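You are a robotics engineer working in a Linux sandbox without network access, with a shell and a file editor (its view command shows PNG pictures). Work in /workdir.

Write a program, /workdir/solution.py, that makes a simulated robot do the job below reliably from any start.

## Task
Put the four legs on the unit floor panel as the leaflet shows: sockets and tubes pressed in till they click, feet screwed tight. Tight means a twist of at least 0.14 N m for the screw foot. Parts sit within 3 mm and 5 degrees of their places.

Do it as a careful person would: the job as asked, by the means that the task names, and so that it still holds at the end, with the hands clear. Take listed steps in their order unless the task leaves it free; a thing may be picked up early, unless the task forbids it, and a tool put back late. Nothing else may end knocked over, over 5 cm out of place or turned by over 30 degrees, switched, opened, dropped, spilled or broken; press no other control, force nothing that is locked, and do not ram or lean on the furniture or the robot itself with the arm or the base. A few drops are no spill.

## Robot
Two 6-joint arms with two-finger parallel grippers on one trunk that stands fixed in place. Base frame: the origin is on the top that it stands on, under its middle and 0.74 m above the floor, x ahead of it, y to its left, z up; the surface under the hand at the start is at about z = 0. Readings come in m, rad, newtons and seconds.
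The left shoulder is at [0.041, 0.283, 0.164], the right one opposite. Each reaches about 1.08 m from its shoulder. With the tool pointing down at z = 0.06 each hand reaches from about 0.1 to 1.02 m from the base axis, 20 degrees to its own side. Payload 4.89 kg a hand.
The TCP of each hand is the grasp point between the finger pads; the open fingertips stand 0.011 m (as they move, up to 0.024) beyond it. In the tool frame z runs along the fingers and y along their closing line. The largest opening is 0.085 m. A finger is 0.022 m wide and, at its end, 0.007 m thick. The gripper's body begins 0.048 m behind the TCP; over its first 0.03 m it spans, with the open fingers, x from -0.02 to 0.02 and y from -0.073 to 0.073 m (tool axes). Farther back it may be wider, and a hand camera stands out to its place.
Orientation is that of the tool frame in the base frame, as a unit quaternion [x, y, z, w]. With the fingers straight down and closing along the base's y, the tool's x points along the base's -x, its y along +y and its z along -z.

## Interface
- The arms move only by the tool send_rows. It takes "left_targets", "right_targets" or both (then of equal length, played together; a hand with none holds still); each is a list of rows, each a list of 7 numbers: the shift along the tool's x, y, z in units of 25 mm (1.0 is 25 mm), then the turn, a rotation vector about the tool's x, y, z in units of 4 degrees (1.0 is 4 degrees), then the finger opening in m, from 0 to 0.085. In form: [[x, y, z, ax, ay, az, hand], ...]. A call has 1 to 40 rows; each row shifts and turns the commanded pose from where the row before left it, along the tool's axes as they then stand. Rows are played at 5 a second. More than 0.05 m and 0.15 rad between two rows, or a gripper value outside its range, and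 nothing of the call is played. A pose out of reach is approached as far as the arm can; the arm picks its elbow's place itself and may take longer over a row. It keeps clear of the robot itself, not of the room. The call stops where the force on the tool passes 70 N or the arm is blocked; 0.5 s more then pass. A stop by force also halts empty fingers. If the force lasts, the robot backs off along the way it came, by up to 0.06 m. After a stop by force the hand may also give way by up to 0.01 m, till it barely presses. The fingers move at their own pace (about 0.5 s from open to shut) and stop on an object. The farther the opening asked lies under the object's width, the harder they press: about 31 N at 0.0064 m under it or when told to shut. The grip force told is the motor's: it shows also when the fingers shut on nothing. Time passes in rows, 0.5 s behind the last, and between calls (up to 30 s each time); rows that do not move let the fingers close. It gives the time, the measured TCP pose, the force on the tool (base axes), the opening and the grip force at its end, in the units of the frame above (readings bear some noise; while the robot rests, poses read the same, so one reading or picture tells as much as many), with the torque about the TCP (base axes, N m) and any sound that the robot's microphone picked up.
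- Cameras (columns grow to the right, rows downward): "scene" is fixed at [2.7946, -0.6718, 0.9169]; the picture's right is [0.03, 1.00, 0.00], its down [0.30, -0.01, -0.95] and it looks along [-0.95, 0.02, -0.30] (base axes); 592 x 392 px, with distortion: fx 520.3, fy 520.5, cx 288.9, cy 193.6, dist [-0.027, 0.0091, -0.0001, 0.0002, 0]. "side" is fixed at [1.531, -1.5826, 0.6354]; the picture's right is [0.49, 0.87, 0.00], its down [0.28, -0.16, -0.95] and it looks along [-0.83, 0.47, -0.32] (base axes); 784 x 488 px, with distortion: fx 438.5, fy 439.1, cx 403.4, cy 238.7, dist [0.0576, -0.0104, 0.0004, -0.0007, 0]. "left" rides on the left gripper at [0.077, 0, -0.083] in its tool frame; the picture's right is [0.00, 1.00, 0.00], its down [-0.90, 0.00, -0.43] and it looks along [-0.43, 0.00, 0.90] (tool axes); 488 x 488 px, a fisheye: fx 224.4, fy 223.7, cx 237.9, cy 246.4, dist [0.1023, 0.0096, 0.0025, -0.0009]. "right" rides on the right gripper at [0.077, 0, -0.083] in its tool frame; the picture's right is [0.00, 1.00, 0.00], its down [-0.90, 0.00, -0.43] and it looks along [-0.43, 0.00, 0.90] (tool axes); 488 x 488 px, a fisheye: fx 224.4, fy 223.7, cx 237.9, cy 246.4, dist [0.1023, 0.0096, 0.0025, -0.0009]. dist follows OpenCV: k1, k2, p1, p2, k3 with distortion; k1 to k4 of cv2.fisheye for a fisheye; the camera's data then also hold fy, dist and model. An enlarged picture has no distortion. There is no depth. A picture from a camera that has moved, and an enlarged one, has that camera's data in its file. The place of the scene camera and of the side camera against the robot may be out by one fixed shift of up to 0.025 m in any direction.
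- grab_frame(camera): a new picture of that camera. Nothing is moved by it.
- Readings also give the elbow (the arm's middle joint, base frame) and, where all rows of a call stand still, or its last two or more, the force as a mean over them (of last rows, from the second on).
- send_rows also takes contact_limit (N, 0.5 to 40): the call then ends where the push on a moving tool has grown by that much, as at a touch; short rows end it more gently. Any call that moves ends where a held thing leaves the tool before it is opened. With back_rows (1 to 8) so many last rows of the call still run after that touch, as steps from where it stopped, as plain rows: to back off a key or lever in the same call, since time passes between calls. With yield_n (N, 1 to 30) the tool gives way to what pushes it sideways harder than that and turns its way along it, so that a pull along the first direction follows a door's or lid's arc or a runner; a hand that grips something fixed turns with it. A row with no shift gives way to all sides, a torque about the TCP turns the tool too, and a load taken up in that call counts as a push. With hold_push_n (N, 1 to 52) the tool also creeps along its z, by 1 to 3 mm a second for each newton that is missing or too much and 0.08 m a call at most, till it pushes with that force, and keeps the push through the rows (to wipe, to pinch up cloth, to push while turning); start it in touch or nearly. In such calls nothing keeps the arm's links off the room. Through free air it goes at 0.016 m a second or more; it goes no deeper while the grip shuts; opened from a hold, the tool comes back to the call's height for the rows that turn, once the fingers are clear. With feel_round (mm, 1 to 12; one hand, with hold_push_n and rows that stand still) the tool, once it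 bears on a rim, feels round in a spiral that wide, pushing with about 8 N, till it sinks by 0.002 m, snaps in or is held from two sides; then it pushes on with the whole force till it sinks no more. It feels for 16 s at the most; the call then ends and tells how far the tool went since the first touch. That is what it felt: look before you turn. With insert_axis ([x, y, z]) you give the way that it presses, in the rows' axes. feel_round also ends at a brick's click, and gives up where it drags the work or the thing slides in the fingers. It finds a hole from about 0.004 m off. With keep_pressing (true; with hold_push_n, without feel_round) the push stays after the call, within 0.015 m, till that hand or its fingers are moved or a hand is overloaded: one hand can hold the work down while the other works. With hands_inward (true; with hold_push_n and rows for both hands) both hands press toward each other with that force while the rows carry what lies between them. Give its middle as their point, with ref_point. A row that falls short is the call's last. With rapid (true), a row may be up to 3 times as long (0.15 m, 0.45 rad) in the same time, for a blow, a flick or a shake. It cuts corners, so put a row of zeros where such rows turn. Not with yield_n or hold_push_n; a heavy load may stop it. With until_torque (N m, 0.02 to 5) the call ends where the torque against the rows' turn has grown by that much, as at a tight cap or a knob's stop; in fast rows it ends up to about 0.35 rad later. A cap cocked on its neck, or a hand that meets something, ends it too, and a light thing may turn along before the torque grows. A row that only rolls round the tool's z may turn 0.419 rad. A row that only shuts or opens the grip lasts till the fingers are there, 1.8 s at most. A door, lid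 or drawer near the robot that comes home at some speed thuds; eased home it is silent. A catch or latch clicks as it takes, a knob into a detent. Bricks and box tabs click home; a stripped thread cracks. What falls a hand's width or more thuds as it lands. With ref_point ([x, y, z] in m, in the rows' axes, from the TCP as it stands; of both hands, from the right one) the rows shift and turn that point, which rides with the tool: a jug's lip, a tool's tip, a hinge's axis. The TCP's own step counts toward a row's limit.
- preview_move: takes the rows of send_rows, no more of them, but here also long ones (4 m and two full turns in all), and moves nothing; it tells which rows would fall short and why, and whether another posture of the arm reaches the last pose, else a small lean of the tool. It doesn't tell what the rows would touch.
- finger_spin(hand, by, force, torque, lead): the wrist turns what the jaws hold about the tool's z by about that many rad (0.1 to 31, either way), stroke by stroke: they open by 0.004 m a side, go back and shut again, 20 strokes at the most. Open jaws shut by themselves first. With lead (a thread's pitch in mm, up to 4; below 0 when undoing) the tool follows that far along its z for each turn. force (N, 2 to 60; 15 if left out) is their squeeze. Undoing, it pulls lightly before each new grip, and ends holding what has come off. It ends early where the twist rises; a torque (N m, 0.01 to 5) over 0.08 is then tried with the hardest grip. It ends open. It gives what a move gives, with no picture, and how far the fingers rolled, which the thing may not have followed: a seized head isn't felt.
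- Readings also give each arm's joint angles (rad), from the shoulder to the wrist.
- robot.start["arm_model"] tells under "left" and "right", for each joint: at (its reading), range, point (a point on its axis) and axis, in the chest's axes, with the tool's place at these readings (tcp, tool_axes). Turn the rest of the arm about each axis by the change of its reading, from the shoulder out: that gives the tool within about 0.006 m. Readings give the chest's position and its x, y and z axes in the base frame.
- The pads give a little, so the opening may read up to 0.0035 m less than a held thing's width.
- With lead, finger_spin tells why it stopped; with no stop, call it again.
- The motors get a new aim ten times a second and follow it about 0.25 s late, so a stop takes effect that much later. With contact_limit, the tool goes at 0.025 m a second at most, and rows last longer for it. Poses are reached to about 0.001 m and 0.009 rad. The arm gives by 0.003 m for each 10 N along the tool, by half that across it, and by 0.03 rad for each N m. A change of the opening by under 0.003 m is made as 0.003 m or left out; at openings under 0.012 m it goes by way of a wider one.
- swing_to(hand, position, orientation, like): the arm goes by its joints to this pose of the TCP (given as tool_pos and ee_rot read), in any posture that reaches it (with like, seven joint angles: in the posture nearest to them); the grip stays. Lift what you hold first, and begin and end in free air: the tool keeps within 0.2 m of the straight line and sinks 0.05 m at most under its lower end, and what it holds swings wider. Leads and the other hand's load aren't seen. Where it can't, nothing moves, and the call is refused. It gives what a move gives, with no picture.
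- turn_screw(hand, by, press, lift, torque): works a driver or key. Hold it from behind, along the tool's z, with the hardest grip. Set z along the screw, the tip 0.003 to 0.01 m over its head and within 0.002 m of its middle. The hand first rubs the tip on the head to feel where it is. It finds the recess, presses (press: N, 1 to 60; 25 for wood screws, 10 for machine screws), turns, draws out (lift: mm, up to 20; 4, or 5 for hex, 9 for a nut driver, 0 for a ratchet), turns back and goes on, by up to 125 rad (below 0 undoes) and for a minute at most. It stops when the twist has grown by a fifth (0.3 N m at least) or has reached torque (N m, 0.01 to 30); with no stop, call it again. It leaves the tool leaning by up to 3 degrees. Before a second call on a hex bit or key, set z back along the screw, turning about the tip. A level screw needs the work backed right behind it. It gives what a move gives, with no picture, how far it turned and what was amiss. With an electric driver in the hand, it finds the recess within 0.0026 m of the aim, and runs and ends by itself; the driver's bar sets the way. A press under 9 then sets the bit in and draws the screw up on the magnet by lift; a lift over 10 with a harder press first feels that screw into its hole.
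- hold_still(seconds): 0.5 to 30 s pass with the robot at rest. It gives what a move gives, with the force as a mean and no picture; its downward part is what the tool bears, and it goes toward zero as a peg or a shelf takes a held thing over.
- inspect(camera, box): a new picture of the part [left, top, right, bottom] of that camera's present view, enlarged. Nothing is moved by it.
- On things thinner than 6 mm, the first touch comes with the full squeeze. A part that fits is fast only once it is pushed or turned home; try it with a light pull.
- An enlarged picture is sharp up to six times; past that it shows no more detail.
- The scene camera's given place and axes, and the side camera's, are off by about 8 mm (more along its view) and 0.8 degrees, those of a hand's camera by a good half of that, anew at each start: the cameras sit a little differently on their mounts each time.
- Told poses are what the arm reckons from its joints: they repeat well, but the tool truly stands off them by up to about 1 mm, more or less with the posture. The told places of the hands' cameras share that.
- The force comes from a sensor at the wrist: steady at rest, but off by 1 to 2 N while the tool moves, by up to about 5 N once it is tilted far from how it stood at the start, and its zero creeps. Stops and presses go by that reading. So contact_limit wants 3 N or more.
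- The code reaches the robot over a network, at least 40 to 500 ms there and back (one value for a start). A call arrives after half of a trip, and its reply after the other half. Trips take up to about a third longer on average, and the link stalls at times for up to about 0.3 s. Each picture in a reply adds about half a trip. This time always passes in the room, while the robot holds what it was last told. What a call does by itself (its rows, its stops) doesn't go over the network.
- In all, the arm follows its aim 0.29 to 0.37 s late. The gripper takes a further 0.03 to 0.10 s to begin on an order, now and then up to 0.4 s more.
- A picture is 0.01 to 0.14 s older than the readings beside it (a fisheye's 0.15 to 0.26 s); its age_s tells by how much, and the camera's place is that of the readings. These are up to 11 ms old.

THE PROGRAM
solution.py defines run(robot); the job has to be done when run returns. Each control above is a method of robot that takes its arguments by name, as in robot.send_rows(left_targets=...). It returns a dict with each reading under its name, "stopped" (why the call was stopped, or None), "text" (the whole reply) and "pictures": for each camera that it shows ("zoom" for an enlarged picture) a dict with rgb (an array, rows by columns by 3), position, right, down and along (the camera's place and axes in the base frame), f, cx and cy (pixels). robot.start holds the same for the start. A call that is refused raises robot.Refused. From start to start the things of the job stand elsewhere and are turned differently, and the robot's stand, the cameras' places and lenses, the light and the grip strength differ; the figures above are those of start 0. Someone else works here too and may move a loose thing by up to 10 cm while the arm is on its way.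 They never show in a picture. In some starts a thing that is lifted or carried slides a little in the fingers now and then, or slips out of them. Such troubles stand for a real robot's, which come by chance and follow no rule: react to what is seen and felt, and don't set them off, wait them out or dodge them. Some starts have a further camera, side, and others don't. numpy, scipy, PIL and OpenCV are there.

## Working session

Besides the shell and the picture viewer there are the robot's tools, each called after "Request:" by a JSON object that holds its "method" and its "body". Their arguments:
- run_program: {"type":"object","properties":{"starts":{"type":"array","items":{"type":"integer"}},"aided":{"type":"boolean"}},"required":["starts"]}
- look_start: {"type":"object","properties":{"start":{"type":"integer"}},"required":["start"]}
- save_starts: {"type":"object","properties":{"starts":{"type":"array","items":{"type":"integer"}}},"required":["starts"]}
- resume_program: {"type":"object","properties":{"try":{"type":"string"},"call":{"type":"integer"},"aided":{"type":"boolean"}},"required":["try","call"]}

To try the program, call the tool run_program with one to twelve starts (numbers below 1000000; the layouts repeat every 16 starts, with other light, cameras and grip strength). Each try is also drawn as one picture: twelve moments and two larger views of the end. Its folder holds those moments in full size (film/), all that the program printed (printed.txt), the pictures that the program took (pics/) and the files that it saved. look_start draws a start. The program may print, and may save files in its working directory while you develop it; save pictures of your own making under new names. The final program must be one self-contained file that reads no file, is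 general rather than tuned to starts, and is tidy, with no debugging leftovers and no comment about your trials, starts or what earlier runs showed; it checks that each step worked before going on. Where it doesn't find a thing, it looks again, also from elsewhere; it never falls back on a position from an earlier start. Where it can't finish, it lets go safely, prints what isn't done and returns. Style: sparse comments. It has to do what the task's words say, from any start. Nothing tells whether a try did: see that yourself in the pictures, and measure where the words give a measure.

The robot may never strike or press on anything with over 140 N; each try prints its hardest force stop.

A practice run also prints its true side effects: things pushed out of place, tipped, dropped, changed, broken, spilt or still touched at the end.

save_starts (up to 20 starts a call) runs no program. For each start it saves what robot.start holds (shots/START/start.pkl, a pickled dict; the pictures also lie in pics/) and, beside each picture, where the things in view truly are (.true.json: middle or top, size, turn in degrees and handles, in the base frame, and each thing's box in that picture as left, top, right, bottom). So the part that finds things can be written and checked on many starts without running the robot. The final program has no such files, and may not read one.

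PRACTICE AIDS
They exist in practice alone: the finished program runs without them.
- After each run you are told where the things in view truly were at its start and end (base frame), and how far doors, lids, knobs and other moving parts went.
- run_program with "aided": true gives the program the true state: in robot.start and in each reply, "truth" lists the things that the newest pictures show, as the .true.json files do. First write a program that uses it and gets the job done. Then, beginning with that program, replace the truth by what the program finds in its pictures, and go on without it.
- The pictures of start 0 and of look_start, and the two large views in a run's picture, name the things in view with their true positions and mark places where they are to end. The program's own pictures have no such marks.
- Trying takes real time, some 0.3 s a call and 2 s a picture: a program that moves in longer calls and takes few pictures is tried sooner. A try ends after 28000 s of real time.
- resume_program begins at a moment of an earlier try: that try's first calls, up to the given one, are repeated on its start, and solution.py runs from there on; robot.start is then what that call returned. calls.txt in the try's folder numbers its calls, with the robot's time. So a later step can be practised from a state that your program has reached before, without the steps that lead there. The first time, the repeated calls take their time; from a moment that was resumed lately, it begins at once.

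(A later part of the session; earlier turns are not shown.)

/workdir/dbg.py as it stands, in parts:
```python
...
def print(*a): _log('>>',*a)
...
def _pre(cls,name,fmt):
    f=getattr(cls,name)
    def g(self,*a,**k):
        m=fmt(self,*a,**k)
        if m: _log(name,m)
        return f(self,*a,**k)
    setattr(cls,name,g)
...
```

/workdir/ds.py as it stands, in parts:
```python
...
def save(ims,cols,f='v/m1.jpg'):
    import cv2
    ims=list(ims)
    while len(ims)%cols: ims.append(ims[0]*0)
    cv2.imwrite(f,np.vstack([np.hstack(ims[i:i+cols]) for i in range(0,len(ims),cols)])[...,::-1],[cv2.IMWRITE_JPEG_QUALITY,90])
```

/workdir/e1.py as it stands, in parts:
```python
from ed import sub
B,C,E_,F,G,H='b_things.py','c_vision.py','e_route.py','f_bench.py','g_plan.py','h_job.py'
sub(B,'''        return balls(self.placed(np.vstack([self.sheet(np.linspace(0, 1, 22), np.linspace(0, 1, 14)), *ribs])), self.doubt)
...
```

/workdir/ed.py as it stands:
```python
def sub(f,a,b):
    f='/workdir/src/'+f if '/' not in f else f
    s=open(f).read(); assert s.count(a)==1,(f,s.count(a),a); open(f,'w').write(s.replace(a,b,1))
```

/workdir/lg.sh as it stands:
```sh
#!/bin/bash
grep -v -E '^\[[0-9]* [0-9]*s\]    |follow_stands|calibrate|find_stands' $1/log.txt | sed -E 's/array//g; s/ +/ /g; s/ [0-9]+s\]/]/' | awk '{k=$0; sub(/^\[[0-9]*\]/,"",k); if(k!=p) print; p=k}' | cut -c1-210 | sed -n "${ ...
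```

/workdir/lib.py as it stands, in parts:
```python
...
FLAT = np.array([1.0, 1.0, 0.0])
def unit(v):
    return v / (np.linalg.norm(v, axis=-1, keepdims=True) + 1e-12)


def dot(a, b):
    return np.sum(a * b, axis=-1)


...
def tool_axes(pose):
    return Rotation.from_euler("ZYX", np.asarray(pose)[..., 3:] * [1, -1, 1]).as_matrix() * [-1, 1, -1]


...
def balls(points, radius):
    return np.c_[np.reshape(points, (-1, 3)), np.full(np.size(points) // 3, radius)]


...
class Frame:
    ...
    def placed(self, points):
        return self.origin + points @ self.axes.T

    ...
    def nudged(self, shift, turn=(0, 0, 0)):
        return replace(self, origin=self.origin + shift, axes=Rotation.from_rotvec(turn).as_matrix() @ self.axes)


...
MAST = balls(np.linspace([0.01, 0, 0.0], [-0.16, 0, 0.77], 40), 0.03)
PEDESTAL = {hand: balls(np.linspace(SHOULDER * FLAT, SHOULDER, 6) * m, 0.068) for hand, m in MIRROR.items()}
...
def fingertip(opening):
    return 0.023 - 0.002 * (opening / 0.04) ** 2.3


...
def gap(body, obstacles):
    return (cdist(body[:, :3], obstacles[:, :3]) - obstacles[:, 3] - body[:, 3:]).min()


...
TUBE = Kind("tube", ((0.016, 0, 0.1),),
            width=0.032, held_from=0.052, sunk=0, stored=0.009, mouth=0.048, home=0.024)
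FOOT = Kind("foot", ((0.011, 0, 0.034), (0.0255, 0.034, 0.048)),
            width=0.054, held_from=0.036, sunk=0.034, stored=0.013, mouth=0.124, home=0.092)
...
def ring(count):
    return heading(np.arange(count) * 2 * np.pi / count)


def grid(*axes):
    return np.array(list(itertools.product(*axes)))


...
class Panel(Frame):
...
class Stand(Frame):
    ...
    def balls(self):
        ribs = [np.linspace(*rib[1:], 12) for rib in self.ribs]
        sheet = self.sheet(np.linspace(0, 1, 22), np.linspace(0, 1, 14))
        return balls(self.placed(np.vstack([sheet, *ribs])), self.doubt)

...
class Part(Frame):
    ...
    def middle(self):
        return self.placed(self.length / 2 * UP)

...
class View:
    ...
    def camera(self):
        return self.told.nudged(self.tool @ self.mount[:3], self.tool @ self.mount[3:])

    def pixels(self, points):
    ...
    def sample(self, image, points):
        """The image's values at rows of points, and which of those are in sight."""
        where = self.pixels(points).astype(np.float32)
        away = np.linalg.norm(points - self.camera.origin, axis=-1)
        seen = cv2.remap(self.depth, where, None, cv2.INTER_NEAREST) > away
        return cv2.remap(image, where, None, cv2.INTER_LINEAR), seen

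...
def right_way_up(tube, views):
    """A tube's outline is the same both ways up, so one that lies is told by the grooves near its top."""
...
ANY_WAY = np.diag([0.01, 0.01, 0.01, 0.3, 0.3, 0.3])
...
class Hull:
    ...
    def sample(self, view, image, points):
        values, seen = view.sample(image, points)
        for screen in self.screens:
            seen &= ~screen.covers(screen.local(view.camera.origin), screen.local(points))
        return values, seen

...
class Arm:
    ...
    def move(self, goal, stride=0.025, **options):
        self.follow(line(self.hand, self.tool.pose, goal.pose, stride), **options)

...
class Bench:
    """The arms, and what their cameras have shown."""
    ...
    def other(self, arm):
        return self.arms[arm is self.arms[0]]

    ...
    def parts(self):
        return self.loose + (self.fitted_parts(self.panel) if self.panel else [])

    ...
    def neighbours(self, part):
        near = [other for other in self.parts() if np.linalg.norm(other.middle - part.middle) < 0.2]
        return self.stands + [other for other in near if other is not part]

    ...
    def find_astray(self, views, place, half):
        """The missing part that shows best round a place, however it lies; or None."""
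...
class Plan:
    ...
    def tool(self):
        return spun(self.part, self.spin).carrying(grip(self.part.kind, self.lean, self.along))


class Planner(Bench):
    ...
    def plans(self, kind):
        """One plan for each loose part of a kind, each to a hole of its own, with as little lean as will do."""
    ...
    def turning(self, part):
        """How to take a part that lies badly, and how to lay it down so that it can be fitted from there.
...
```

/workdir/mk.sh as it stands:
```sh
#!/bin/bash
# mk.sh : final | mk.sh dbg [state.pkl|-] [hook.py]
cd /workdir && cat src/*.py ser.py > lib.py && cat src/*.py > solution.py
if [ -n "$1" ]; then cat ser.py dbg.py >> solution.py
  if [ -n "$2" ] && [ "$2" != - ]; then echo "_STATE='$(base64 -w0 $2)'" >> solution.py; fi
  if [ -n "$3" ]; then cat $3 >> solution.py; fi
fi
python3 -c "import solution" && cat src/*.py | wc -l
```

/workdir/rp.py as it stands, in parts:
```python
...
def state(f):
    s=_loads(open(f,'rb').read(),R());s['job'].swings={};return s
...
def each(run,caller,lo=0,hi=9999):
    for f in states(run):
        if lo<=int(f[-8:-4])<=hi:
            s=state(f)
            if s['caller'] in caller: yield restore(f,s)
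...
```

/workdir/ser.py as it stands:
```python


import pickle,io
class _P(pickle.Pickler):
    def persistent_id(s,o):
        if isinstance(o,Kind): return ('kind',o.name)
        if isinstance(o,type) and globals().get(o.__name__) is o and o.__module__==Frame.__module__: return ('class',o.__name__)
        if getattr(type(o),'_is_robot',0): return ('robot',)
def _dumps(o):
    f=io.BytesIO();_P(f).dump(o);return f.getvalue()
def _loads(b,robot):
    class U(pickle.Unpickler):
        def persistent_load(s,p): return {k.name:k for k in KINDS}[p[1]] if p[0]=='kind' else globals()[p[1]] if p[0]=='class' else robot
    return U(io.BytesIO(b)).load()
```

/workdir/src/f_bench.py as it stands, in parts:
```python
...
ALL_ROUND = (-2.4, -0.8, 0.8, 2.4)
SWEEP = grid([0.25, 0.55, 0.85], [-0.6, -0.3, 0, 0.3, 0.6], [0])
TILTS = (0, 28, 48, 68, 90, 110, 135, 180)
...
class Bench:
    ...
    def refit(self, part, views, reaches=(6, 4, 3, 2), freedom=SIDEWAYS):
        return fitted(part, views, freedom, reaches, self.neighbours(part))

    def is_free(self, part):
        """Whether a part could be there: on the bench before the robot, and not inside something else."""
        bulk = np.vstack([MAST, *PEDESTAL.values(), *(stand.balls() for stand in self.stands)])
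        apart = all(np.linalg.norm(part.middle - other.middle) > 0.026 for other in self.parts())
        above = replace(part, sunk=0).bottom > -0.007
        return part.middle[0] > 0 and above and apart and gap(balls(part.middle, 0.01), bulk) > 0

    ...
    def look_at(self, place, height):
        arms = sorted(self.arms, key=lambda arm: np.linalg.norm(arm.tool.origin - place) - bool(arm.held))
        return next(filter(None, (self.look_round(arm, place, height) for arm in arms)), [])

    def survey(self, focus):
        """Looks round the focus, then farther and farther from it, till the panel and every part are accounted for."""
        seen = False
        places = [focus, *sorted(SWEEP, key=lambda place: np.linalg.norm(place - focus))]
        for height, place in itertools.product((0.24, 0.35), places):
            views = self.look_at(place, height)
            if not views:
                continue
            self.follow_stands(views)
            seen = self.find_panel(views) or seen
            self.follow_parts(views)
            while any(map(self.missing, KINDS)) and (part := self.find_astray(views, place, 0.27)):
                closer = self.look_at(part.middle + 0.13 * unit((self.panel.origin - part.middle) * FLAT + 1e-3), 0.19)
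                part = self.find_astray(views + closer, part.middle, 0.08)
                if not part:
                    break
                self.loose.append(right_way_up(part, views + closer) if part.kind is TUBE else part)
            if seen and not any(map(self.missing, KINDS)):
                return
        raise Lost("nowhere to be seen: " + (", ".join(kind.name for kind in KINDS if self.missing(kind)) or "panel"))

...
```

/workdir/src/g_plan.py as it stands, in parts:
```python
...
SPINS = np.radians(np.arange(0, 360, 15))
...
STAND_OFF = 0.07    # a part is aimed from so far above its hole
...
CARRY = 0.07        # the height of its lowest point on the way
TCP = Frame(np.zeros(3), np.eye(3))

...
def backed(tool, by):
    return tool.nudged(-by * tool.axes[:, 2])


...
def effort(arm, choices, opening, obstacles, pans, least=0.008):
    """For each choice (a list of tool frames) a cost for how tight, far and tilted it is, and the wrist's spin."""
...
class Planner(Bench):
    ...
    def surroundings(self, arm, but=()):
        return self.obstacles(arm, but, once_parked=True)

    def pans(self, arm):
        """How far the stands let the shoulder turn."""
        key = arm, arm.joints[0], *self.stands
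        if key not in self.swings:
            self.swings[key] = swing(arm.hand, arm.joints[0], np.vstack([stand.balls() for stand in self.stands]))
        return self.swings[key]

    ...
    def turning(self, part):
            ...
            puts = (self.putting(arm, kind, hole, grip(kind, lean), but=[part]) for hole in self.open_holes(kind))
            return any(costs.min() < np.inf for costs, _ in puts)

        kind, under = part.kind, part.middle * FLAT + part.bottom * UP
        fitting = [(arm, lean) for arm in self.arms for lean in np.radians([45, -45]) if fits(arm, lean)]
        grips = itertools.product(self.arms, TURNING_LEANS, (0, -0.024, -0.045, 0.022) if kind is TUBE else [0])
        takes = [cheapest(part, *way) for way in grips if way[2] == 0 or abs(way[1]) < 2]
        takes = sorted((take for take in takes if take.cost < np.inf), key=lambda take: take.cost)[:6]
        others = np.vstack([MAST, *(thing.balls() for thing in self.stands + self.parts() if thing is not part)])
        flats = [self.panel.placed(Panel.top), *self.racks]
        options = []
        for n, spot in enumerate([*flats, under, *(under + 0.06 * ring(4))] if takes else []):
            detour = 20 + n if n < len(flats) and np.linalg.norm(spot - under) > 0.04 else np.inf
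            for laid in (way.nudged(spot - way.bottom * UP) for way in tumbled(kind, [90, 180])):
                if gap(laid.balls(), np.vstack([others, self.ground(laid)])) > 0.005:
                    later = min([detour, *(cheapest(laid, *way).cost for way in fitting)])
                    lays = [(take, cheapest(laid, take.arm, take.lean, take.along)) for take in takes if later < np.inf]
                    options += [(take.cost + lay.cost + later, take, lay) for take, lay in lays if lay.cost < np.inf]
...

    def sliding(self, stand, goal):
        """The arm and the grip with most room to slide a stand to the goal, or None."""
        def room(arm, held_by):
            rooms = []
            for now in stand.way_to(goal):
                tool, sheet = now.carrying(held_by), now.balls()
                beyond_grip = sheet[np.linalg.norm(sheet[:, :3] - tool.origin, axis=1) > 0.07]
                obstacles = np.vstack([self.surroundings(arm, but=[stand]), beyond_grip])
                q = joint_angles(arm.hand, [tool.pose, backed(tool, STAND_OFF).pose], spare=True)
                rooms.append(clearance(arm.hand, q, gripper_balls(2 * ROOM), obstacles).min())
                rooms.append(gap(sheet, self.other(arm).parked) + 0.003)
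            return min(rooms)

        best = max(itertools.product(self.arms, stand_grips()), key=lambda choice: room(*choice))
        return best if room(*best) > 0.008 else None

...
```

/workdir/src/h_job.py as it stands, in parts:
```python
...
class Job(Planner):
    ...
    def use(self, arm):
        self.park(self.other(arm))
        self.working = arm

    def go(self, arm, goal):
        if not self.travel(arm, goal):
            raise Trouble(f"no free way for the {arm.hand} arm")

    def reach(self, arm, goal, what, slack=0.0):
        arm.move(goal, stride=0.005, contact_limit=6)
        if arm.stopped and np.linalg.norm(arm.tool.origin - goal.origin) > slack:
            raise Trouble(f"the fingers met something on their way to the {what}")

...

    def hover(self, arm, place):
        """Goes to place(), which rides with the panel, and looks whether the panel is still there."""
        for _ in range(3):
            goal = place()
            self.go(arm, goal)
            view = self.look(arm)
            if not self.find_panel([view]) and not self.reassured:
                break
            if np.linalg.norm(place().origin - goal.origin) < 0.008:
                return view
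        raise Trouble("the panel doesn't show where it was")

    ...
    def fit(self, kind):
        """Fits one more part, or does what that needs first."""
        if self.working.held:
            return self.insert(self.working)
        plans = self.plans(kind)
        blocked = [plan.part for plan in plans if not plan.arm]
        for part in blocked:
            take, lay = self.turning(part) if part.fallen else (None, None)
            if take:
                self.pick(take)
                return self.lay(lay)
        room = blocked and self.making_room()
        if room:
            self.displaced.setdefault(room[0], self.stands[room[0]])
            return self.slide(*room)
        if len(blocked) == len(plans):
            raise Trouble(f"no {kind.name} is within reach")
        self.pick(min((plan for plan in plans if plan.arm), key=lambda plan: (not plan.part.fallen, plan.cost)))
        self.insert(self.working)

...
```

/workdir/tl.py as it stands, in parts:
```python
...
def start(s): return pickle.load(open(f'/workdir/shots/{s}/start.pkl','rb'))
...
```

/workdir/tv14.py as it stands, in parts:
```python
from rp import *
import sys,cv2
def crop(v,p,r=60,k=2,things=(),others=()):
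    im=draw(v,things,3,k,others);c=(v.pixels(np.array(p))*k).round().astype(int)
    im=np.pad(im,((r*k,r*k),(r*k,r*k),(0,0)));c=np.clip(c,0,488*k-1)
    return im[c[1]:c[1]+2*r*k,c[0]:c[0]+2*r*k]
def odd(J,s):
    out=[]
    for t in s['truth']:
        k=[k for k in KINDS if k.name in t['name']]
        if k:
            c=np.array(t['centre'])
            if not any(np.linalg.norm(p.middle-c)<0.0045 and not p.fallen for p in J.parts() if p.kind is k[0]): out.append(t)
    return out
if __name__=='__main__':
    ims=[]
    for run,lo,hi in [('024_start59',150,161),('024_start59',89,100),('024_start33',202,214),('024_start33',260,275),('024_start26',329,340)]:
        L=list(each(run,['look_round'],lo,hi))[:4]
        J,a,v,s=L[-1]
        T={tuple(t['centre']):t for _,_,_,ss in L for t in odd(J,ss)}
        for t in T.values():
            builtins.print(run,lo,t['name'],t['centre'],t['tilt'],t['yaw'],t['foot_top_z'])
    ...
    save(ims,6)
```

```bash
cd /workdir && ./lg.sh runs/048_start185 44 61; ls runs/048_start185/step_* | tail -n 24 | tr '\n' ' '; cat > tv35.py <<'E'
from tv14 import *
run='048_start185'
L=list(each(run,['look_round'],549,561))
J=L[-1][0];V=[l[2] for l in L];s=L[-1][3]
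p=[p for p in J.loose][0]
builtins.print(p.middle,p.axes[:,2],J.panel.origin,J.panel.placed(Panel.holes),J.legs)
save([crop(v,p.middle,110,2,[p],J.neighbours(p)) for v in V],2)
E
python3 tv35.py | cut -c1-300
```

```text
[368] find_astray 4 [0.36 0.34] [0, 0, 1] ('foot', ([0.359, 0.344, 0.04 ]), ([-0.13, -0.24, 0.96]), 229, 'err [1.2 3.6 2.8] tilt 0')
[381] find_astray 8 [0.36 0.34] [0, 0, 1] ('foot', ([0.357, 0.34 , 0.038]), ([0., 0., 1.]), 384, 'err [-0.9 -0.4 0.6] tilt 0')
[381] pick foot [0.3571 0.3396 0.0376] left spin 0 lean -0 hole 0 cost 0.42
[392] hold err [-0.8 0.7 0.9] tilt 0 
[396] pick foot [0.2911 0.4149 0.037 ] left spin 30 lean -15 hole 1 cost 0.42
[403] >> DROP foot [0.5111 0.2688 0.218 ]
[404] >> the foot has left
[405] survey [0.5122 0.2679 0. ]
[417] find_astray 4 [0.51 0.27] [0, 0, 1] ('foot', ([0.336, 0.2 , 0.02 ]), ([-0.45, -0.77, 0.46]), 203, 'err [-1. 0.2 1. ] tilt 64')
[430] find_astray 8 [0.34 0.2 ] [0, 0, 1] ('foot', ([0.336, 0.2 , 0.019]), ([-0.45, -0.77, 0.45]), 352, 'err [-1. 0.3 0.3] tilt 64')
[430] pick foot [0.336 0.2003 0.0193] left spin 195 lean -35 hole 3 cost 2.27
[439] >> the foot has left the left hand
[440] survey [0.4884 0.0434 0. ]
[452] find_astray 4 [0.49 0.04] [0, 0, 1] ('foot', ([0.488, 0.043, 0.036]), ([-0.31, -0.83, 0.46]), 149, 'err [-0.3 0.4 -0.9] tilt 64')
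[464] find_astray 8 [0.49 0.04] [0, 0, 1] ('foot', ([0.488, 0.043, 0.038]), ([-0.32, -0.83, 0.45]), 230, 'err [-0.4 0.4 0.6] tilt 64')
[464] pick foot [0.4876 0.0434 0.0376] right spin 240 lean -70 hole 0 cost 4.08
[471] >> the right arm has met something
[473] survey [0.4673 0.0268 0. ]
runs/048_start185/step_0330.pkl runs/048_start185/step_0345.pkl runs/048_start185/step_0355.pkl runs/048_start185/step_0381.pkl runs/048_start185/step_0396.pkl runs/048_start185/step_0404.pkl runs/048_start185/step_0430.pkl runs/048_start185/step_0439.pkl runs/048_start185/step_0464.pkl runs/048_start185/step_0471.pkl runs/048_start185/step_0485.pkl runs/048_start185/step_0494.pkl runs/048_start185/step_0520.pkl runs/048_start185/step_0534.pkl runs/048_start185/step_0548.pkl runs/048_start185/step_0561.pkl runs/048_start185/step_0574.pkl runs/048_start185/step_0588.pkl runs/048_start185/step_0601.pkl runs/048_start185/step_0614.pkl runs/048_start185/step_0627.pkl runs/048_start185/step_0640.pkl runs/048_start185/step_0653.pkl runs/048_start185/step_0667.pkl [0.487 0.043 0.038] [-0.323 -0.832  0.452] [0.519 0.139 0.   ] [[0.649 0.153 0.018]
 [0.512 0.269 0.018]
 [0.389 0.124 0.018]
 [0.526 0.008 0.018]] [[Kind(name='socket', profile=((0.006, 0, 0.012), (0.029, 0.012, 0.015), (0.021, 0.015, 0.042)), width=0.042, held_from=0.021, sunk=0.012, stored=0.011, mouth=0.018, home=0.006), Kind(name='tube', profile=((0.016, 0, 0.1),), width=0.032, held_from=0.052, sunk=0, stored=0.009, m
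```

View /workdir/v/m1.jpg

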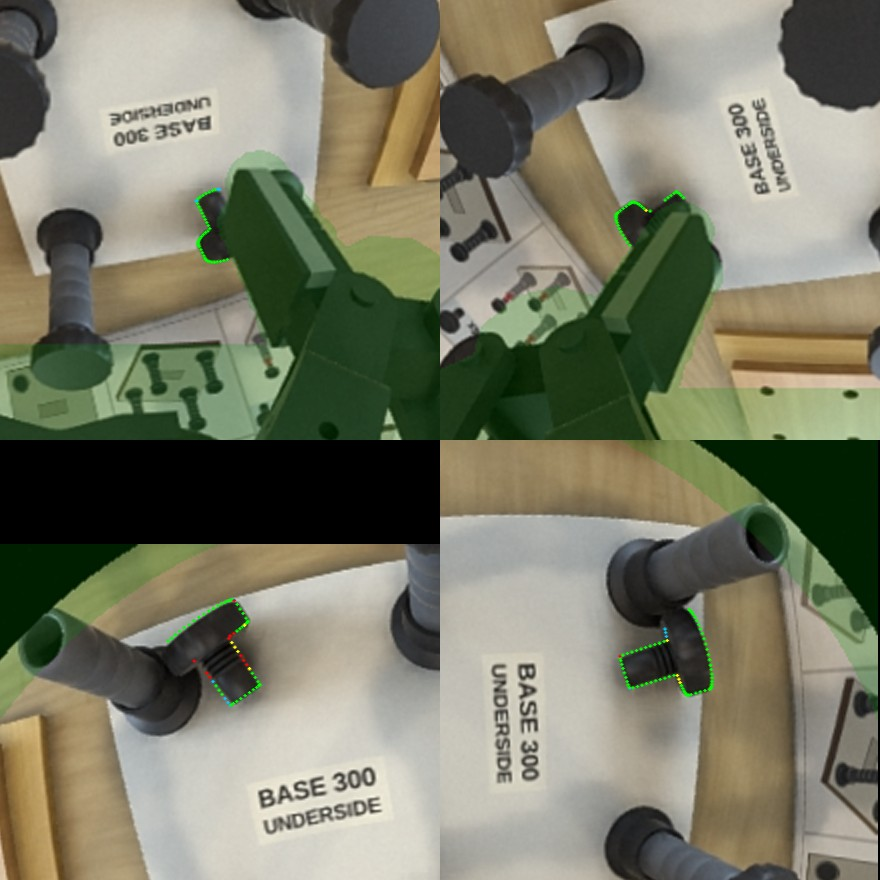

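```bash
cd /workdir && grep -E '^\[(46[4-9]|47[0-3]) ' runs/048_start185/log.txt | cut -c1-260; sed -n 464,474p runs/048_start185/calls.txt | cut -c1-400; cat > tv36.py <<'E'
from tv14 import *
run='048_start176'
ims=[]
c=np.array([-0.005,0.285,0.024])
for J,a,v,s in each(run,['look_round'],316,700):
    px=v.pixels(c)
    if v.sample(v.rgb,c[None,None])[1][0,0] and len(ims)<18:
        builtins.print(s['n'],a.hand,a.tool.origin,np.linalg.norm(v.camera.origin-c).round(2));ims.append(crop(v,c,55,2))
save(ims,6)
E
python3 tv36.py
```

```text
[464 1151s] find_astray 8 [0.49 0.04] [0, 0, 1] ('foot', array([0.488, 0.043, 0.038]), array([-0.32, -0.83,  0.45]), 230, 'err [-0.4  0.4  0.6] tilt 64')
[464 1151s] pick foot [0.4876 0.0434 0.0376] right spin 240 lean -70 hole 0 cost 4.08
[471 1192s]    r cont=6 p=[0.4681 0.0272 0.0605] F=[ 2.1 -0.9  2.1] Tz=0.03 w=0.0763 the force on the tool changed by as  
[471 1192s] >> the right arm has met something
[473 1196s]    r cont=10 p=[0.4673 0.0268 0.1101] F=[ 0.5 -0.5  0.2] Tz=0.02 w=0.0853  
[473 1196s] survey [0.4673 0.0268 0.    ]
464 1151.3 s grab_frame
465 1176.6 s send_rows
466 1181.8 s send_rows
467 1184.7 s send_rows
468 1185.8 s send_rows
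469 1186.0 s grab_frame
470 1187.3 s send_rows
471 1191.7 s send_rows
472 1193.2 s send_rows
473 1196.3 s send_rows
474 1200.2 s send_rows
319 right [0.224 0.059 0.241] 0.48
325 right [0.224 0.059 0.24 ] 0.41
328 right [0.225 0.059 0.24 ] 0.4
331 right [0.249 0.    0.241] 0.53
344 right [0.2   0.107 0.24 ] 0.44
350 right [0.198 0.107 0.239] 0.38
353 right [0.199 0.107 0.24 ] 0.37
514 left [0.224 0.06  0.35 ] 0.49
517 left [0.225 0.059 0.35 ] 0.49
520 left [0.225 0.059 0.349] 0.56
527 left [ 0.25  -0.     0.349] 0.53
530 left [ 0.25  -0.001  0.349] 0.52
574 left [0.551 0.3   0.35 ] 0.74
583 left [0.55 0.3  0.35] 0.74
```

View /workdir/v/m1.jpg

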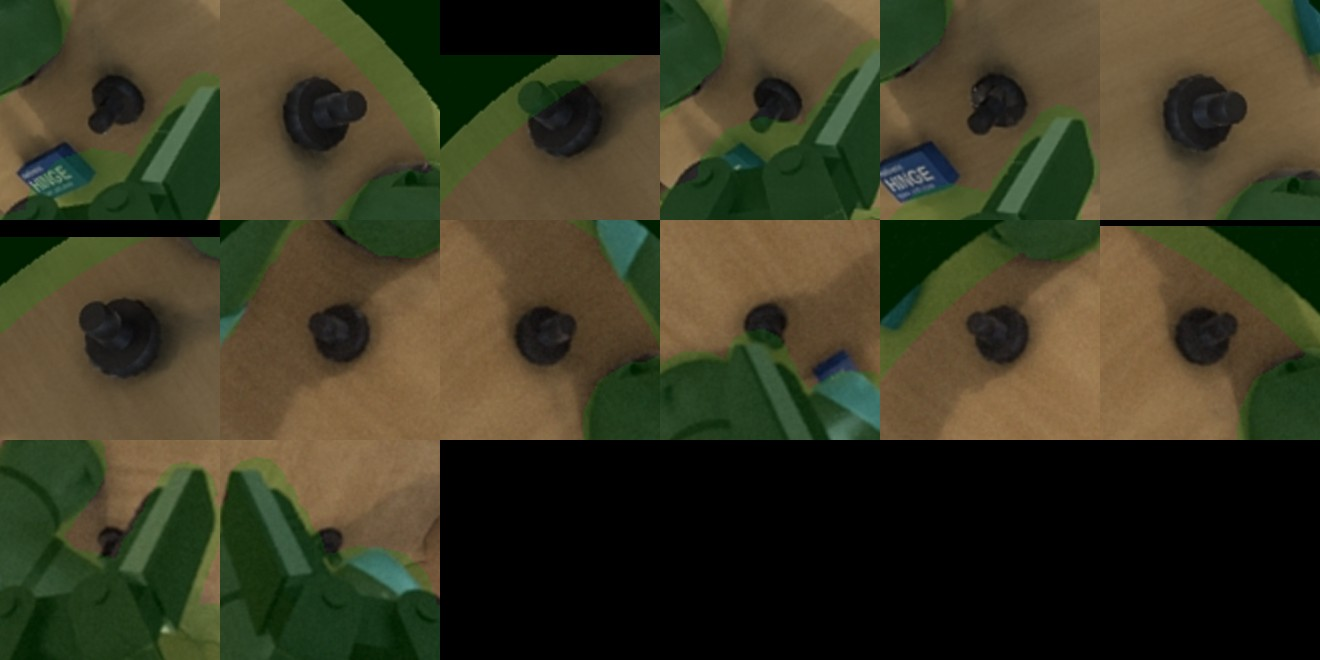

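View /workdir/runs/048_start176/film.png

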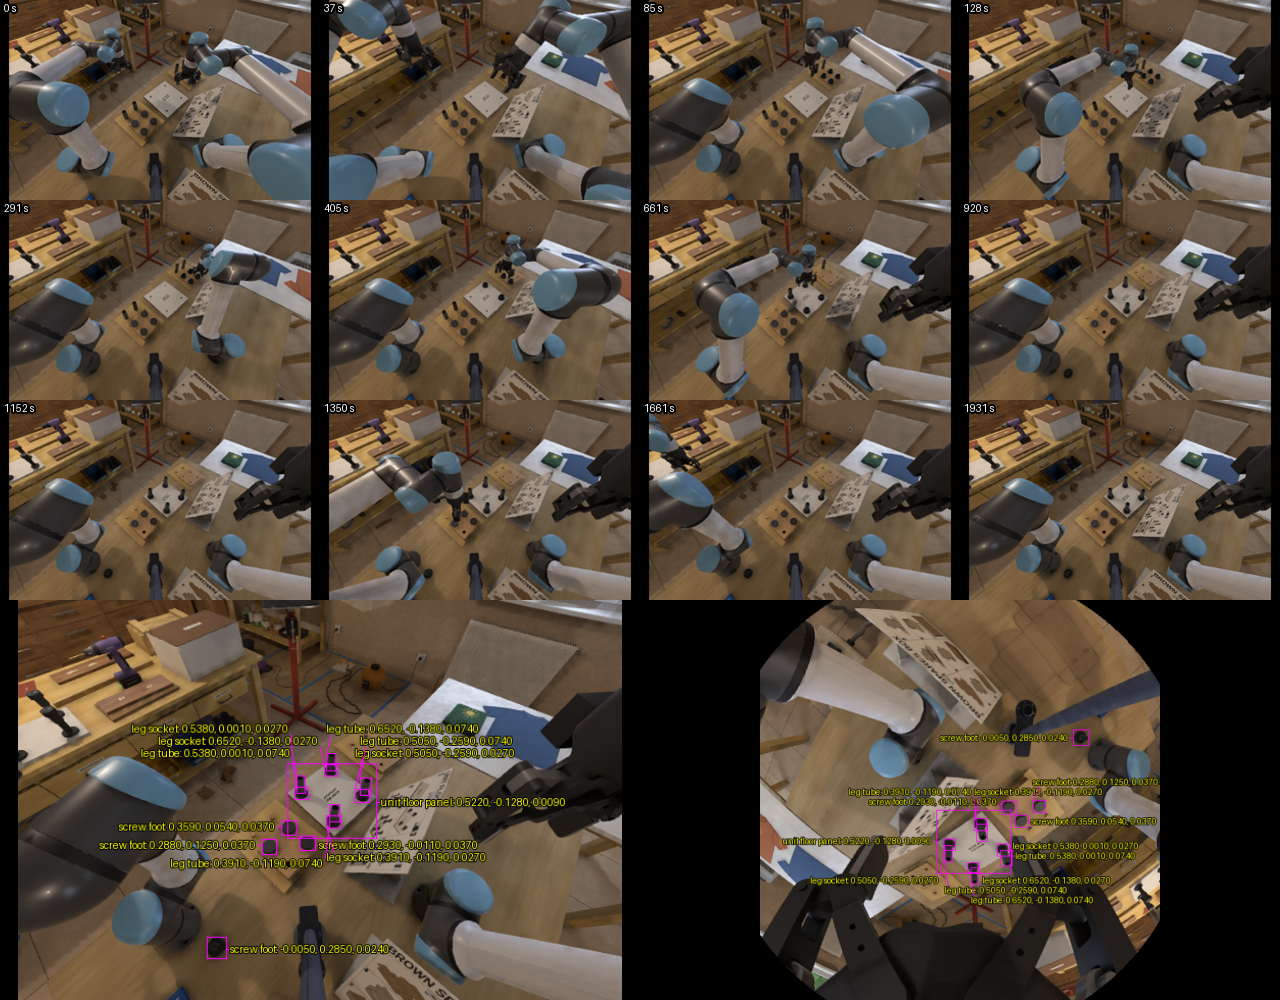

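```bash
cd /workdir && cat > tv37.py <<'E'
from tv14 import *
import time
run='048_start176'
L=list(each(run,['look_round'],316,328))
J=L[-1][0];V=[l[2] for l in L];s=L[-1][3]
def is_free(self, part):
    bulk = np.vstack([MAST, *PEDESTAL.values(), *(stand.balls() for stand in self.stands)])
    apart = all(np.linalg.norm(part.middle - other.middle) > 0.026 for other in self.parts())
    above = replace(part, sunk=0).bottom > -0.007
    return part.middle[0] > -0.1 and above and apart and gap(balls(part.middle, 0.01), bulk) > 0
Bench.is_free=is_free
p=J.find_astray(V,np.array([.224,.059,0]),0.27)
builtins.print(p and (p.middle,p.axes[:,2]))
J.loose.append(p)
t=time.time()
builtins.print([(pl.part.middle,pl.arm and pl.arm.hand,pl.cost) for pl in J.plans(FOOT)])
take,lay=J.turning(p)
builtins.print(time.time()-t,take and (take.arm.hand,take.cost,np.degrees([take.spin,take.lean]),lay.part.middle))
E
python3 tv37.py
```

```text
(array([-0.006,  0.286,  0.024]), array([ 0.,  0., -1.]))
[(array([0.359, 0.056, 0.037]), 'left', np.float64(0.40496241386744025)), (array([ 0.294, -0.009,  0.037]), 'left', np.float64(0.39929795541097507)), (array([0.289, 0.126, 0.037]), 'right', np.float64(0.39614551775203033)), (array([-0.006,  0.286,  0.024]), None, inf)]
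7.393411636352539 ('left', np.float64(2.671213788907477), array([240., 120.]), array([ 0.522, -0.128,  0.043]))
```

```bash
cd /workdir && rm -rf src_v3 && cp -r src src_v3 && cat > e10.py <<'E'
from ed import sub
sub('f_bench.py',"SWEEP = grid([0.25, 0.55, 0.85],","SWEEP = grid([0.15, 0.5, 0.85],")
sub('f_bench.py','''        """Whether a part could be there: on the bench before the robot, and not inside something else."""
        bulk = np.vstack([MAST, *PEDESTAL.values(), *(stand.balls() for stand in self.stands)])
''','''        """Whether a part could be there: on the bench, and not inside something else."""
        bulk = np.vstack([MAST, *PEDESTAL.values(), *(stand.balls() for stand in self.stands)])
''')
sub('f_bench.py',"return part.middle[0] > 0 and above and apart","return above and apart")
sub('f_bench.py','''                closer = self.look_at(part.middle + 0.13 * unit((self.panel.origin - part.middle) * FLAT + 1e-3), 0.19)
                part = self.find_astray(views + closer, part.middle, 0.08)
                if not part:
                    break
                self.loose.append(right_way_up(part, views + closer) if part.kind is TUBE else part)
''','''                if not self.confirm(part, views):
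                    break
''')
sub('f_bench.py','''    def survey(self, focus):''','''    def confirm(self, part, views):
        """Notes a fallen part if a closer look bears it out, be it partly in shadow."""
        views = views + self.look_at(part.middle + 0.13 * unit((self.panel.origin - part.middle) * FLAT + 1e-3), 0.19)
        part, share = self.refit(self.find_astray(views, part.middle, 0.08) or part, views, (3, 2), ANY_WAY / 10)
        if share > 0.55:
            self.loose.append(right_way_up(part, views) if part.kind is TUBE else part)
        return share > 0.55

    def survey(self, focus):''')
sub('g_plan.py','''TCP = Frame(''','''NUDGE = 0.05        # how far a part is pushed that no grip takes
TCP = Frame(''')
sub('g_plan.py','''        others = np.vstack([MAST, *(thing.balls() for thing in self.stands + self.parts() if thing is not part)])
        flats''','''        others = self.all_but(part)
        flats''')
sub('g_plan.py','''    def pans(self, arm):''','''    def all_but(self, part):
        things = [thing.balls() for thing in self.stands + self.parts() if thing is not part]
        return np.vstack([MAST, *PEDESTAL.values(), *things])

    def pans(self, arm):''')
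sub('g_plan.py','''    def sliding(self, stand, goal):''','''    def nudging(self, part):
        """An arm, and from where to where its shut fingers push a fallen part into the open; or None."""
        others, ground, options = self.all_but(part), self.ground(part), []
        slants = grid([0], [0], [0], SPINS[::2], [0, -0.5, 0.5], [0, -0.5, 0.5])
        for arm, way in itertools.product(self.arms, ring(12)):
            pushed = [part.nudged(by * way).balls() for by in np.linspace(0, NUDGE, 6)]
            rooms = np.array([gap(body, others) for body in pushed])
            if rooms.min() < min(rooms[0] - 0.002, 0.005) or gap(pushed[-1], ground) < 0.005:
                continue
            tip = part.middle + (dot(pushed[0][:, :3] - part.middle, way).min() - 0.026) * way
            starts = [backed(Frame(tip, axes), fingertip(0) - 0.005) for axes in tool_axes(slants)]
            choices = [[start, start.nudged((NUDGE + 0.01) * way), backed(start, STAND_OFF)] for start in starts]
            obstacles = np.vstack([self.surroundings(arm, but=[part]), ground + [0, 0, 0.012, 0]])
            costs = effort(arm, choices, 0, obstacles, self.pans(arm), least=0.002)[0] - 100 * min(rooms[-1], 0.06)
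            options.append((costs.min(), arm, *choices[costs.argmin()][:2]))
        cost, *stroke = min(options, key=lambda option: option[0], default=[np.inf])
        return stroke if cost < np.inf else None

    def sliding(self, stand, goal):''')
sub('h_job.py','''    def hover(self, arm, place):''','''    def nudge(self, part, arm, start, end):
        self.use(arm)
        arm.opening = 0
        self.go(arm, backed(start, STAND_OFF))
        self.loose.remove(part)
        self.reach(arm, start, part.kind.name)
        arm.move(end, stride=0.003, contact_limit=4)
        arm.move(arm.tool.nudged(0.01 * unit(start.origin - end.origin)))
        arm.move(backed(arm.tool, STAND_OFF))
        self.in_doubt = True

    def hover(self, arm, place):''')
sub('h_job.py','''        if len(blocked) == len(plans):
''','''        for part in blocked:
            if stroke := part.fallen and self.nudging(part):
                return self.nudge(part, *stroke)
        if len(blocked) == len(plans):
''')
E
python3 e10.py && cat >> dbg.py <<'E'
_pre(Job,'nudge',lambda s,p,a,b,e:f'{p.middle} {a.hand} {b.pose} -> {e.origin}')
E
./mk.sh dbg && cat > tv38.py <<'E'
from rp import *
import time
J=state('runs/048_start185/step_0548.pkl')['job']
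p=J.loose[0]
t=time.time();r=J.nudging(p);builtins.print(time.time()-t,p.middle,r and (r[0].hand,r[1].pose,r[2].origin))
E
python3 tv38.py
```

```text
1679
2.406590700149536 [0.487 0.043 0.038] ('right', array([ 0.523,  0.064,  0.056,  2.094, -0.   ,  0.   ]), array([0.471, 0.034, 0.056]))
```

```bash
cd /workdir && cat > tv38.py <<'E'
from rp import *
import time
self=J=state('runs/048_start185/step_0548.pkl')['job']
part=J.loose[0]
builtins.print([(s.origin,np.degrees(s.yaw)) for s in J.stands])
others, ground, options = self.all_but(part), self.ground(part), []
slants = grid([0], [0], [0], SPINS[::2], [0, -0.5, 0.5], [0, -0.5, 0.5])
for arm, way in itertools.product(self.arms, ring(12)):
    pushed = [part.nudged(by * way).balls() for by in np.linspace(0, NUDGE, 6)]
    rooms = np.array([gap(body, others) for body in pushed])
    tip = part.middle + (dot(pushed[0][:, :3] - part.middle, way).min() - 0.026) * way
    starts = [backed(Frame(tip, axes), fingertip(0) - 0.005) for axes in tool_axes(slants)]
    choices = [[start, start.nudged((NUDGE + 0.01) * way), backed(start, STAND_OFF)] for start in starts]
    obstacles = np.vstack([self.surroundings(arm, but=[part]), ground + [0, 0, 0.012, 0]])
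    costs = effort(arm, choices, 0, obstacles, self.pans(arm), least=0.002)[0]
    builtins.print(arm.hand,way[:2].round(2),rooms.round(3),round(gap(pushed[-1], ground),3),costs.min().round(2),slants[costs.argmin()][3:])
E
python3 tv38.py
```

```text
[(array([ 0.288, -0.122,  0.   ]), np.float64(151.8516427917997)), (array([-0.22 ,  0.007,  0.   ]), np.float64(-134.64669244579528))]
left [1. 0.] [ 0.004 -0.003 -0.007 -0.008 -0.008 -0.011] 0.014 0.98 [2.094 0.    0.   ]
left [0.87 0.5 ] [ 0.004  0.    -0.003 -0.001 -0.002  0.005] 0.013 0.67 [5.76 0.   0.  ]
left [0.5  0.87] [0.004 0.004 0.006 0.01  0.016 0.021] 0.013 0.89 [5.76 0.   0.5 ]
left [0. 1.] [0.004 0.008 0.012 0.019 0.027 0.036] 0.014 0.98 [5.76 0.   0.5 ]
left [-0.5   0.87] [0.004 0.011 0.018 0.026 0.034 0.037] 0.013 inf [0. 0. 0.]
left [-0.87  0.5 ] [0.004 0.011 0.02  0.029 0.038 0.034] 0.013 inf [0. 0. 0.]
left [-1.  0.] [0.004 0.01  0.018 0.027 0.037 0.047] 0.014 3.31 [4.712 0.5   0.   ]
left [-0.87 -0.5 ] [0.004 0.008 0.016 0.024 0.032 0.04 ] 0.013 0.64 [2.094 0.    0.   ]
left [-0.5  -0.87] [0.004 0.006 0.009 0.015 0.016 0.02 ] 0.013 0.5 [0. 0. 0.]
left [-0. -1.] [ 0.004  0.002  0.001  0.002 -0.004 -0.003] 0.014 1.11 [ 1.571 -0.5    0.   ]
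left [ 0.5  -0.87] [ 0.004 -0.002 -0.006 -0.006 -0.008 -0.008] 0.013 4.42 [ 4.712 -0.5    0.5  ]
left [ 0.87 -0.5 ] [ 0.004 -0.003 -0.008 -0.008 -0.01  -0.01 ] 0.013 3.71 [0.524 0.5   0.   ]
right [1. 0.] [ 0.004 -0.003 -0.007 -0.008 -0.008 -0.011] 0.014 0.73 [2.094 0.    0.   ]
right [0.87 0.5 ] [ 0.004  0.    -0.003 -0.001 -0.002  0.005] 0.013 0.57 [2.094 0.    0.   ]
right [0.5  0.87] [0.004 0.004 0.006 0.01  0.016 0.021] 0.013 0.59 [2.618 0.    0.   ]
right [0. 1.] [0.004 0.008 0.012 0.019 0.027 0.036] 0.014 2.09 [ 2.618 -0.5    0.5  ]
right [-0.5   0.87] [0.004 0.011 0.018 0.026 0.034 0.037] 0.013 inf [0. 0. 0.]
right [-0.87  0.5 ] [0.004 0.011 0.02  0.029 0.038 0.034] 0.013 inf [0. 0. 0.]
right [-1.  0.] [0.004 0.01  0.018 0.027 0.037 0.047] 0.014 2.89 [3.142 0.    0.5  ]
right [-0.87 -0.5 ] [0.004 0.008 0.016 0.024 0.032 0.04 ] 0.013 0.43 [2.094 0.    0.   ]
right [-0.5  -0.87] [0.004 0.006 0.009 0.015 0.016 0.02 ] 0.013 0.51 [0. 0. 0.]
right [-0. -1.] [ 0.004  0.002  0.001  0.002 -0.004 -0.003] 0.014 0.98 [ 1.571 -0.5    0.   ]
right [ 0.5  -0.87] [ 0.004 -0.002 -0.006 -0.006 -0.008 -0.008] 0.013 inf [0. 0. 0.]
right [ 0.87 -0.5 ] [ 0.004 -0.003 -0.008 -0.008 -0.01  -0.01 ] 0.013 3.9 [3.665 0.5   0.5  ]
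```

```bash
cd /workdir && cat > e11.py <<'E'
from ed import sub
sub('g_plan.py','''            costs = effort(arm, choices, 0, obstacles, self.pans(arm), least=0.002)[0] - 100 * min(rooms[-1], 0.06)
            options.append((costs.min(), arm, *choices[costs.argmin()][:2]))
''','''            costs = effort(arm, choices, 0, obstacles, self.pans(arm), least=0.002)[0]
            gain = 100 * min(rooms[-1], 0.06) + 1.5 * dot(way, unit(self.panel.origin - part.middle))
            options.append((costs.min() - gain, arm, *choices[costs.argmin()][:2]))
''')
E
python3 e11.py; cat h9.py; ./mk.sh dbg runs/048_start185/step_0548.pkl
```

```text
# stop after so much progress
def _hook(job):
    p0=job.progress();und=job.undone
    job.__class__.undone=lambda s:[] if s.progress()>=p0+1 else ['more']
Job.screw=lambda s,h:s.tight.add(h)
1680
```

Request:
{"method": "resume_program", "body": {"try": "048_start185", "call": 548, "aided": true}}

```text
start 185: the program ran to its end; ended at 1745 s after 127 calls; force stops 0; side effects: none; picture: runs/049_start185/film.png
truly, at the start (base frame, m): unit floor panel middle [0.521, 0.14, 0.009], turned 140.0 degrees; leg socket middle [0.743, -0.184, 0.032], turned 129.0 degrees; leg tube middle [0.89, -0.064, 0.059], turned 129.0 degrees; screw foot middle [0.289, 0.279, 0.037], turned 131.0 degrees; leg socket middle [0.679, -0.107, 0.032], turned 129.0 degrees; leg tube middle [0.432, 0.404, 0.059], turned 131.0 degrees; screw foot middle [0.223, 0.355, 0.037], turned 131.0 degrees; leg socket middle [0.814, -0.126, 0.032], turned 129.0 degrees; leg tube middle [0.826, 0.014, 0.059], turned 129.0 degrees; screw foot middle [0.358, 0.34, 0.037], turned 131.0 degrees; leg socket middle [0.75, -0.049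, 0.032], turned 129.0 degrees; leg tube middle [0.366, 0.48, 0.059], turned 131.0 degrees; screw foot middle [0.292, 0.415, 0.037], turned 131.0 degrees; unit floor parts board middle [0.331, 0.383, 0.023], turned 131.0 degrees; unit floor leaflet middle [0.29, -0.118, 0.133], turned 152.0 degrees
truly, at the end (base frame, m): unit floor panel middle [0.519, 0.14, 0.009], turned 140.0 degrees; leg socket middle [0.525, 0.009, 0.027], turned 138.0 degrees; leg tube middle [0.525, 0.009, 0.074], turned 149.0 degrees; screw foot middle [0.388, 0.125, 0.128], turned 100.0 degrees; leg socket middle [0.388, 0.125, 0.027], turned 129.0 degrees; leg tube middle [0.388, 0.125, 0.074], turned 86.0 degrees; screw foot middle [0.512, 0.27, 0.128], turned 116.0 degrees; leg socket middle [0.649, 0.153, 0.027], turned 143.0 degrees; leg tube middle [0.649, 0.153, 0.074], turned 129.0 degrees; screw foot middle [0.649, 0.153, 0.128], turned 129.0 degrees; leg socket middle [0.512, 0.27, 0.027], turned 144.0 degrees; leg tube middle [0.512, 0.27, 0.074], turned 177.0 degrees; screw foot middle [0.525, 0.009, 0.116], turned 175.0 degrees
truly, parts that move: brown spares box left lid wing turns from 90 (shut) to 0 (open) degrees: 0 at the start, 0 to 0 on the way, 0 at the end; brown spares box tuck flap turns from 90 (shut) to 0 (open) degrees: -0 at the start, -0 to -0 on the way, -0 at the end
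[675 1745s] >> done
[675 1745s] end
```

```bash
cd /workdir && ./lg.sh runs/049_start185 1 40
```

```text
[551] survey [0.5411 0.2518 0. ]
[563] nudge [0.4877 0.0434 0.0376] left [ 0.4834 -0.014 0.0534 -0.5236 -0. 0.5 ] -> [0.4834 0.046 0.0534]
[571] survey [0.4662 0.0068 0. ]
[583] find_astray 4 [0.47 0.01] [0, 0, 1] ('foot', ([0.503, 0.085, 0.036]), ([-0.44, -0.76, 0.48]), 197, 'err [-0.5 0.7 -1.5] tilt 64')
[595] find_astray 8 [0.5 0.08] [0, 0, 1] ('foot', ([0.502, 0.084, 0.037]), ([-0.45, -0.77, 0.45]), 225, 'err [-0.5 0.4 0.4] tilt 64')
[595] pick foot [0.5025 0.0844 0.0374] left spin 210 lean -45 hole 3 cost 2.61
[607] hold err [0.9 0.1 0.9] tilt 1 
[611] screw hole 3
[667] stroke tight Tz=0.19
[672] feel_height 0.1418
[675] >> done
[675] end
```

```bash
cd /workdir && ls runs/048_start177/step_* runs/048_start176/step_* | tr '\n' ' ' | sed 's#runs/048_start##g'; ./mk.sh dbg runs/048_start177/step_0378.pkl h9.py
```

```text
176/step_0000.pkl 176/step_0076.pkl 176/step_0102.pkl 176/step_0119.pkl 176/step_0135.pkl 176/step_0142.pkl 176/step_0169.pkl 176/step_0186.pkl 176/step_0201.pkl 176/step_0216.pkl 176/step_0236.pkl 176/step_0245.pkl 176/step_0271.pkl 176/step_0286.pkl 176/step_0307.pkl 176/step_0315.pkl 177/step_0000.pkl 177/step_0075.pkl 177/step_0091.pkl 177/step_0098.pkl 177/step_0125.pkl 177/step_0140.pkl 177/step_0155.pkl 177/step_0164.pkl 177/step_0203.pkl 177/step_0214.pkl 177/step_0241.pkl 177/step_0253.pkl 177/step_0280.pkl 177/step_0298.pkl 177/step_0306.pkl 177/step_0371.pkl 177/step_0378.pkl 1680
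```

Request:
{"method": "resume_program", "body": {"try": "048_start177", "call": 378, "aided": true}}

```text
start 177: the program ran to its end; ended at 1332 s after 175 calls; force stops 0; side effects: none; picture: runs/050_start177/film.png
truly, at the start (base frame, m): unit floor panel middle [0.496, -0.081, 0.009], turned 130.0 degrees; leg socket middle [0.716, -0.357, 0.032], turned 133.0 degrees; leg tube middle [0.856, -0.229, 0.059], turned 133.0 degrees; screw foot middle [0.293, 0.06, 0.037], turned 135.0 degrees; leg socket middle [0.649, -0.284, 0.032], turned 133.0 degrees; leg tube middle [0.428, 0.194, 0.059], turned 135.0 degrees; screw foot middle [0.223, 0.131, 0.037], turned 135.0 degrees; leg socket middle [0.784, -0.295, 0.032], turned 133.0 degrees; leg tube middle [0.789, -0.155, 0.059], turned 133.0 degrees; screw foot middle [0.359, 0.125, 0.037], turned 135.0 degrees; leg socket middle [0.716, -0.221, 0.032], turned 133.0 degrees; leg tube middle [0.357, 0.265, 0.059], turned 135.0 degrees; screw foot middle [0.288, 0.196, 0.037], turned 135.0 degrees; unit floor leaflet middle [0.315, -0.345, 0.133], turned 122.0 degrees; unit floor parts board middle [0.756, -0.253, 0.013], turned 133.0 degrees; unit floor parts board middle [0.329, 0.166, 0.023], turned 135.0 degrees
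truly, at the end (base frame, m): unit floor panel middle [0.495, -0.08, 0.009], turned 131.0 degrees; leg socket middle [0.48, -0.21, 0.027], turned 74.0 degrees; leg tube middle [0.856, -0.229, 0.059], turned 133.0 degrees; screw foot middle [0.293, 0.06, 0.037], turned 135.0 degrees; leg socket middle [0.363, -0.074, 0.027], turned 170.0 degrees; leg tube middle [0.508, 0.05, 0.074], turned -2.0 degrees; screw foot middle [0.223, 0.131, 0.037], turned 135.0 degrees; leg socket middle [0.625, -0.087, 0.027], turned 17.0 degrees; leg tube middle [0.789, -0.155, 0.059], turned 133.0 degrees; screw foot middle [0.359, 0.125, 0.037], turned 135.0 degrees; leg socket middle [0.508, 0.05, 0.027], turned 160.0 degrees; leg tube middle [0.358, 0.265, 0.059], turned 135.0 degrees; screw foot middle [0.288, 0.196, 0.037], turned 135.0 degrees
[448 1094s] >> the tube doesn't go in
[481 1153s] >> the tube doesn't go in
[504 1206s] >> the tube doesn't go in
[553 1332s] >> done
[553 1332s] end
```

```bash
cd /workdir && ./lg.sh runs/050_start177 1 40; ./mk.sh dbg runs/048_start176/step_0315.pkl h9.py
```

```text
[382] survey [0.529 0.1552 0. ]
[394] find_astray 4 [0.53 0.16] [0, 1, 0] None
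[406] find_astray 4 [0.5 0.3] [0, 1, 0] ('tube', ([0.502, 0.134, 0.014]), ([-0.78, -0.63, -0.01]), 41, 'err [-1.8 -0.6 -1. ] tilt 90')
[419] find_astray 8 [0.5 0.13] [0, 1, 0] None
[419] pick tube [0.5023 0.1347 0.0145] left spin 0 lean 45 hole 1 cost 3.22
[429] hold err [ 0.4 1.2 -1.1] tilt 3 
[448] >> the tube doesn't go in
[449] survey [0.4896 0.0491 0. ]
[464] hold err [ -1.3 -0.7 -22. ] tilt 10 
[481] >> the tube doesn't go in
[482] survey [0.4896 0.048 0. ]
[497] hold err [ -5.2 0.2 -33.9] tilt 23 
[500] lay [0.5023 0.1347 0.0145] [0.76 0.65 0.03]
[504] >> the tube doesn't go in
[506] survey [0.5583 0.1811 0. ]
[518] find_astray 4 [0.56 0.18] [0, 1, 0] ('tube', ([0.519, 0.156, 0.015]), ([0.73, 0.68, 0.01]), 261, 'err [-1.8 -0. -0.4] tilt 90')
[531] find_astray 8 [0.52 0.16] [0, 1, 0] ('tube', ([0.519, 0.156, 0.015]), ([ 0.73, 0.69, -0. ]), 465, 'err [-1.5 0.1 -0.1] tilt 90')
[531] pick tube [0.5194 0.156 0.0149] left spin 0 lean 60 hole 1 cost 3.61
[542] hold err [-0.3 1. 0.3] tilt 1 
[553] >> done
[553] end
1680
```

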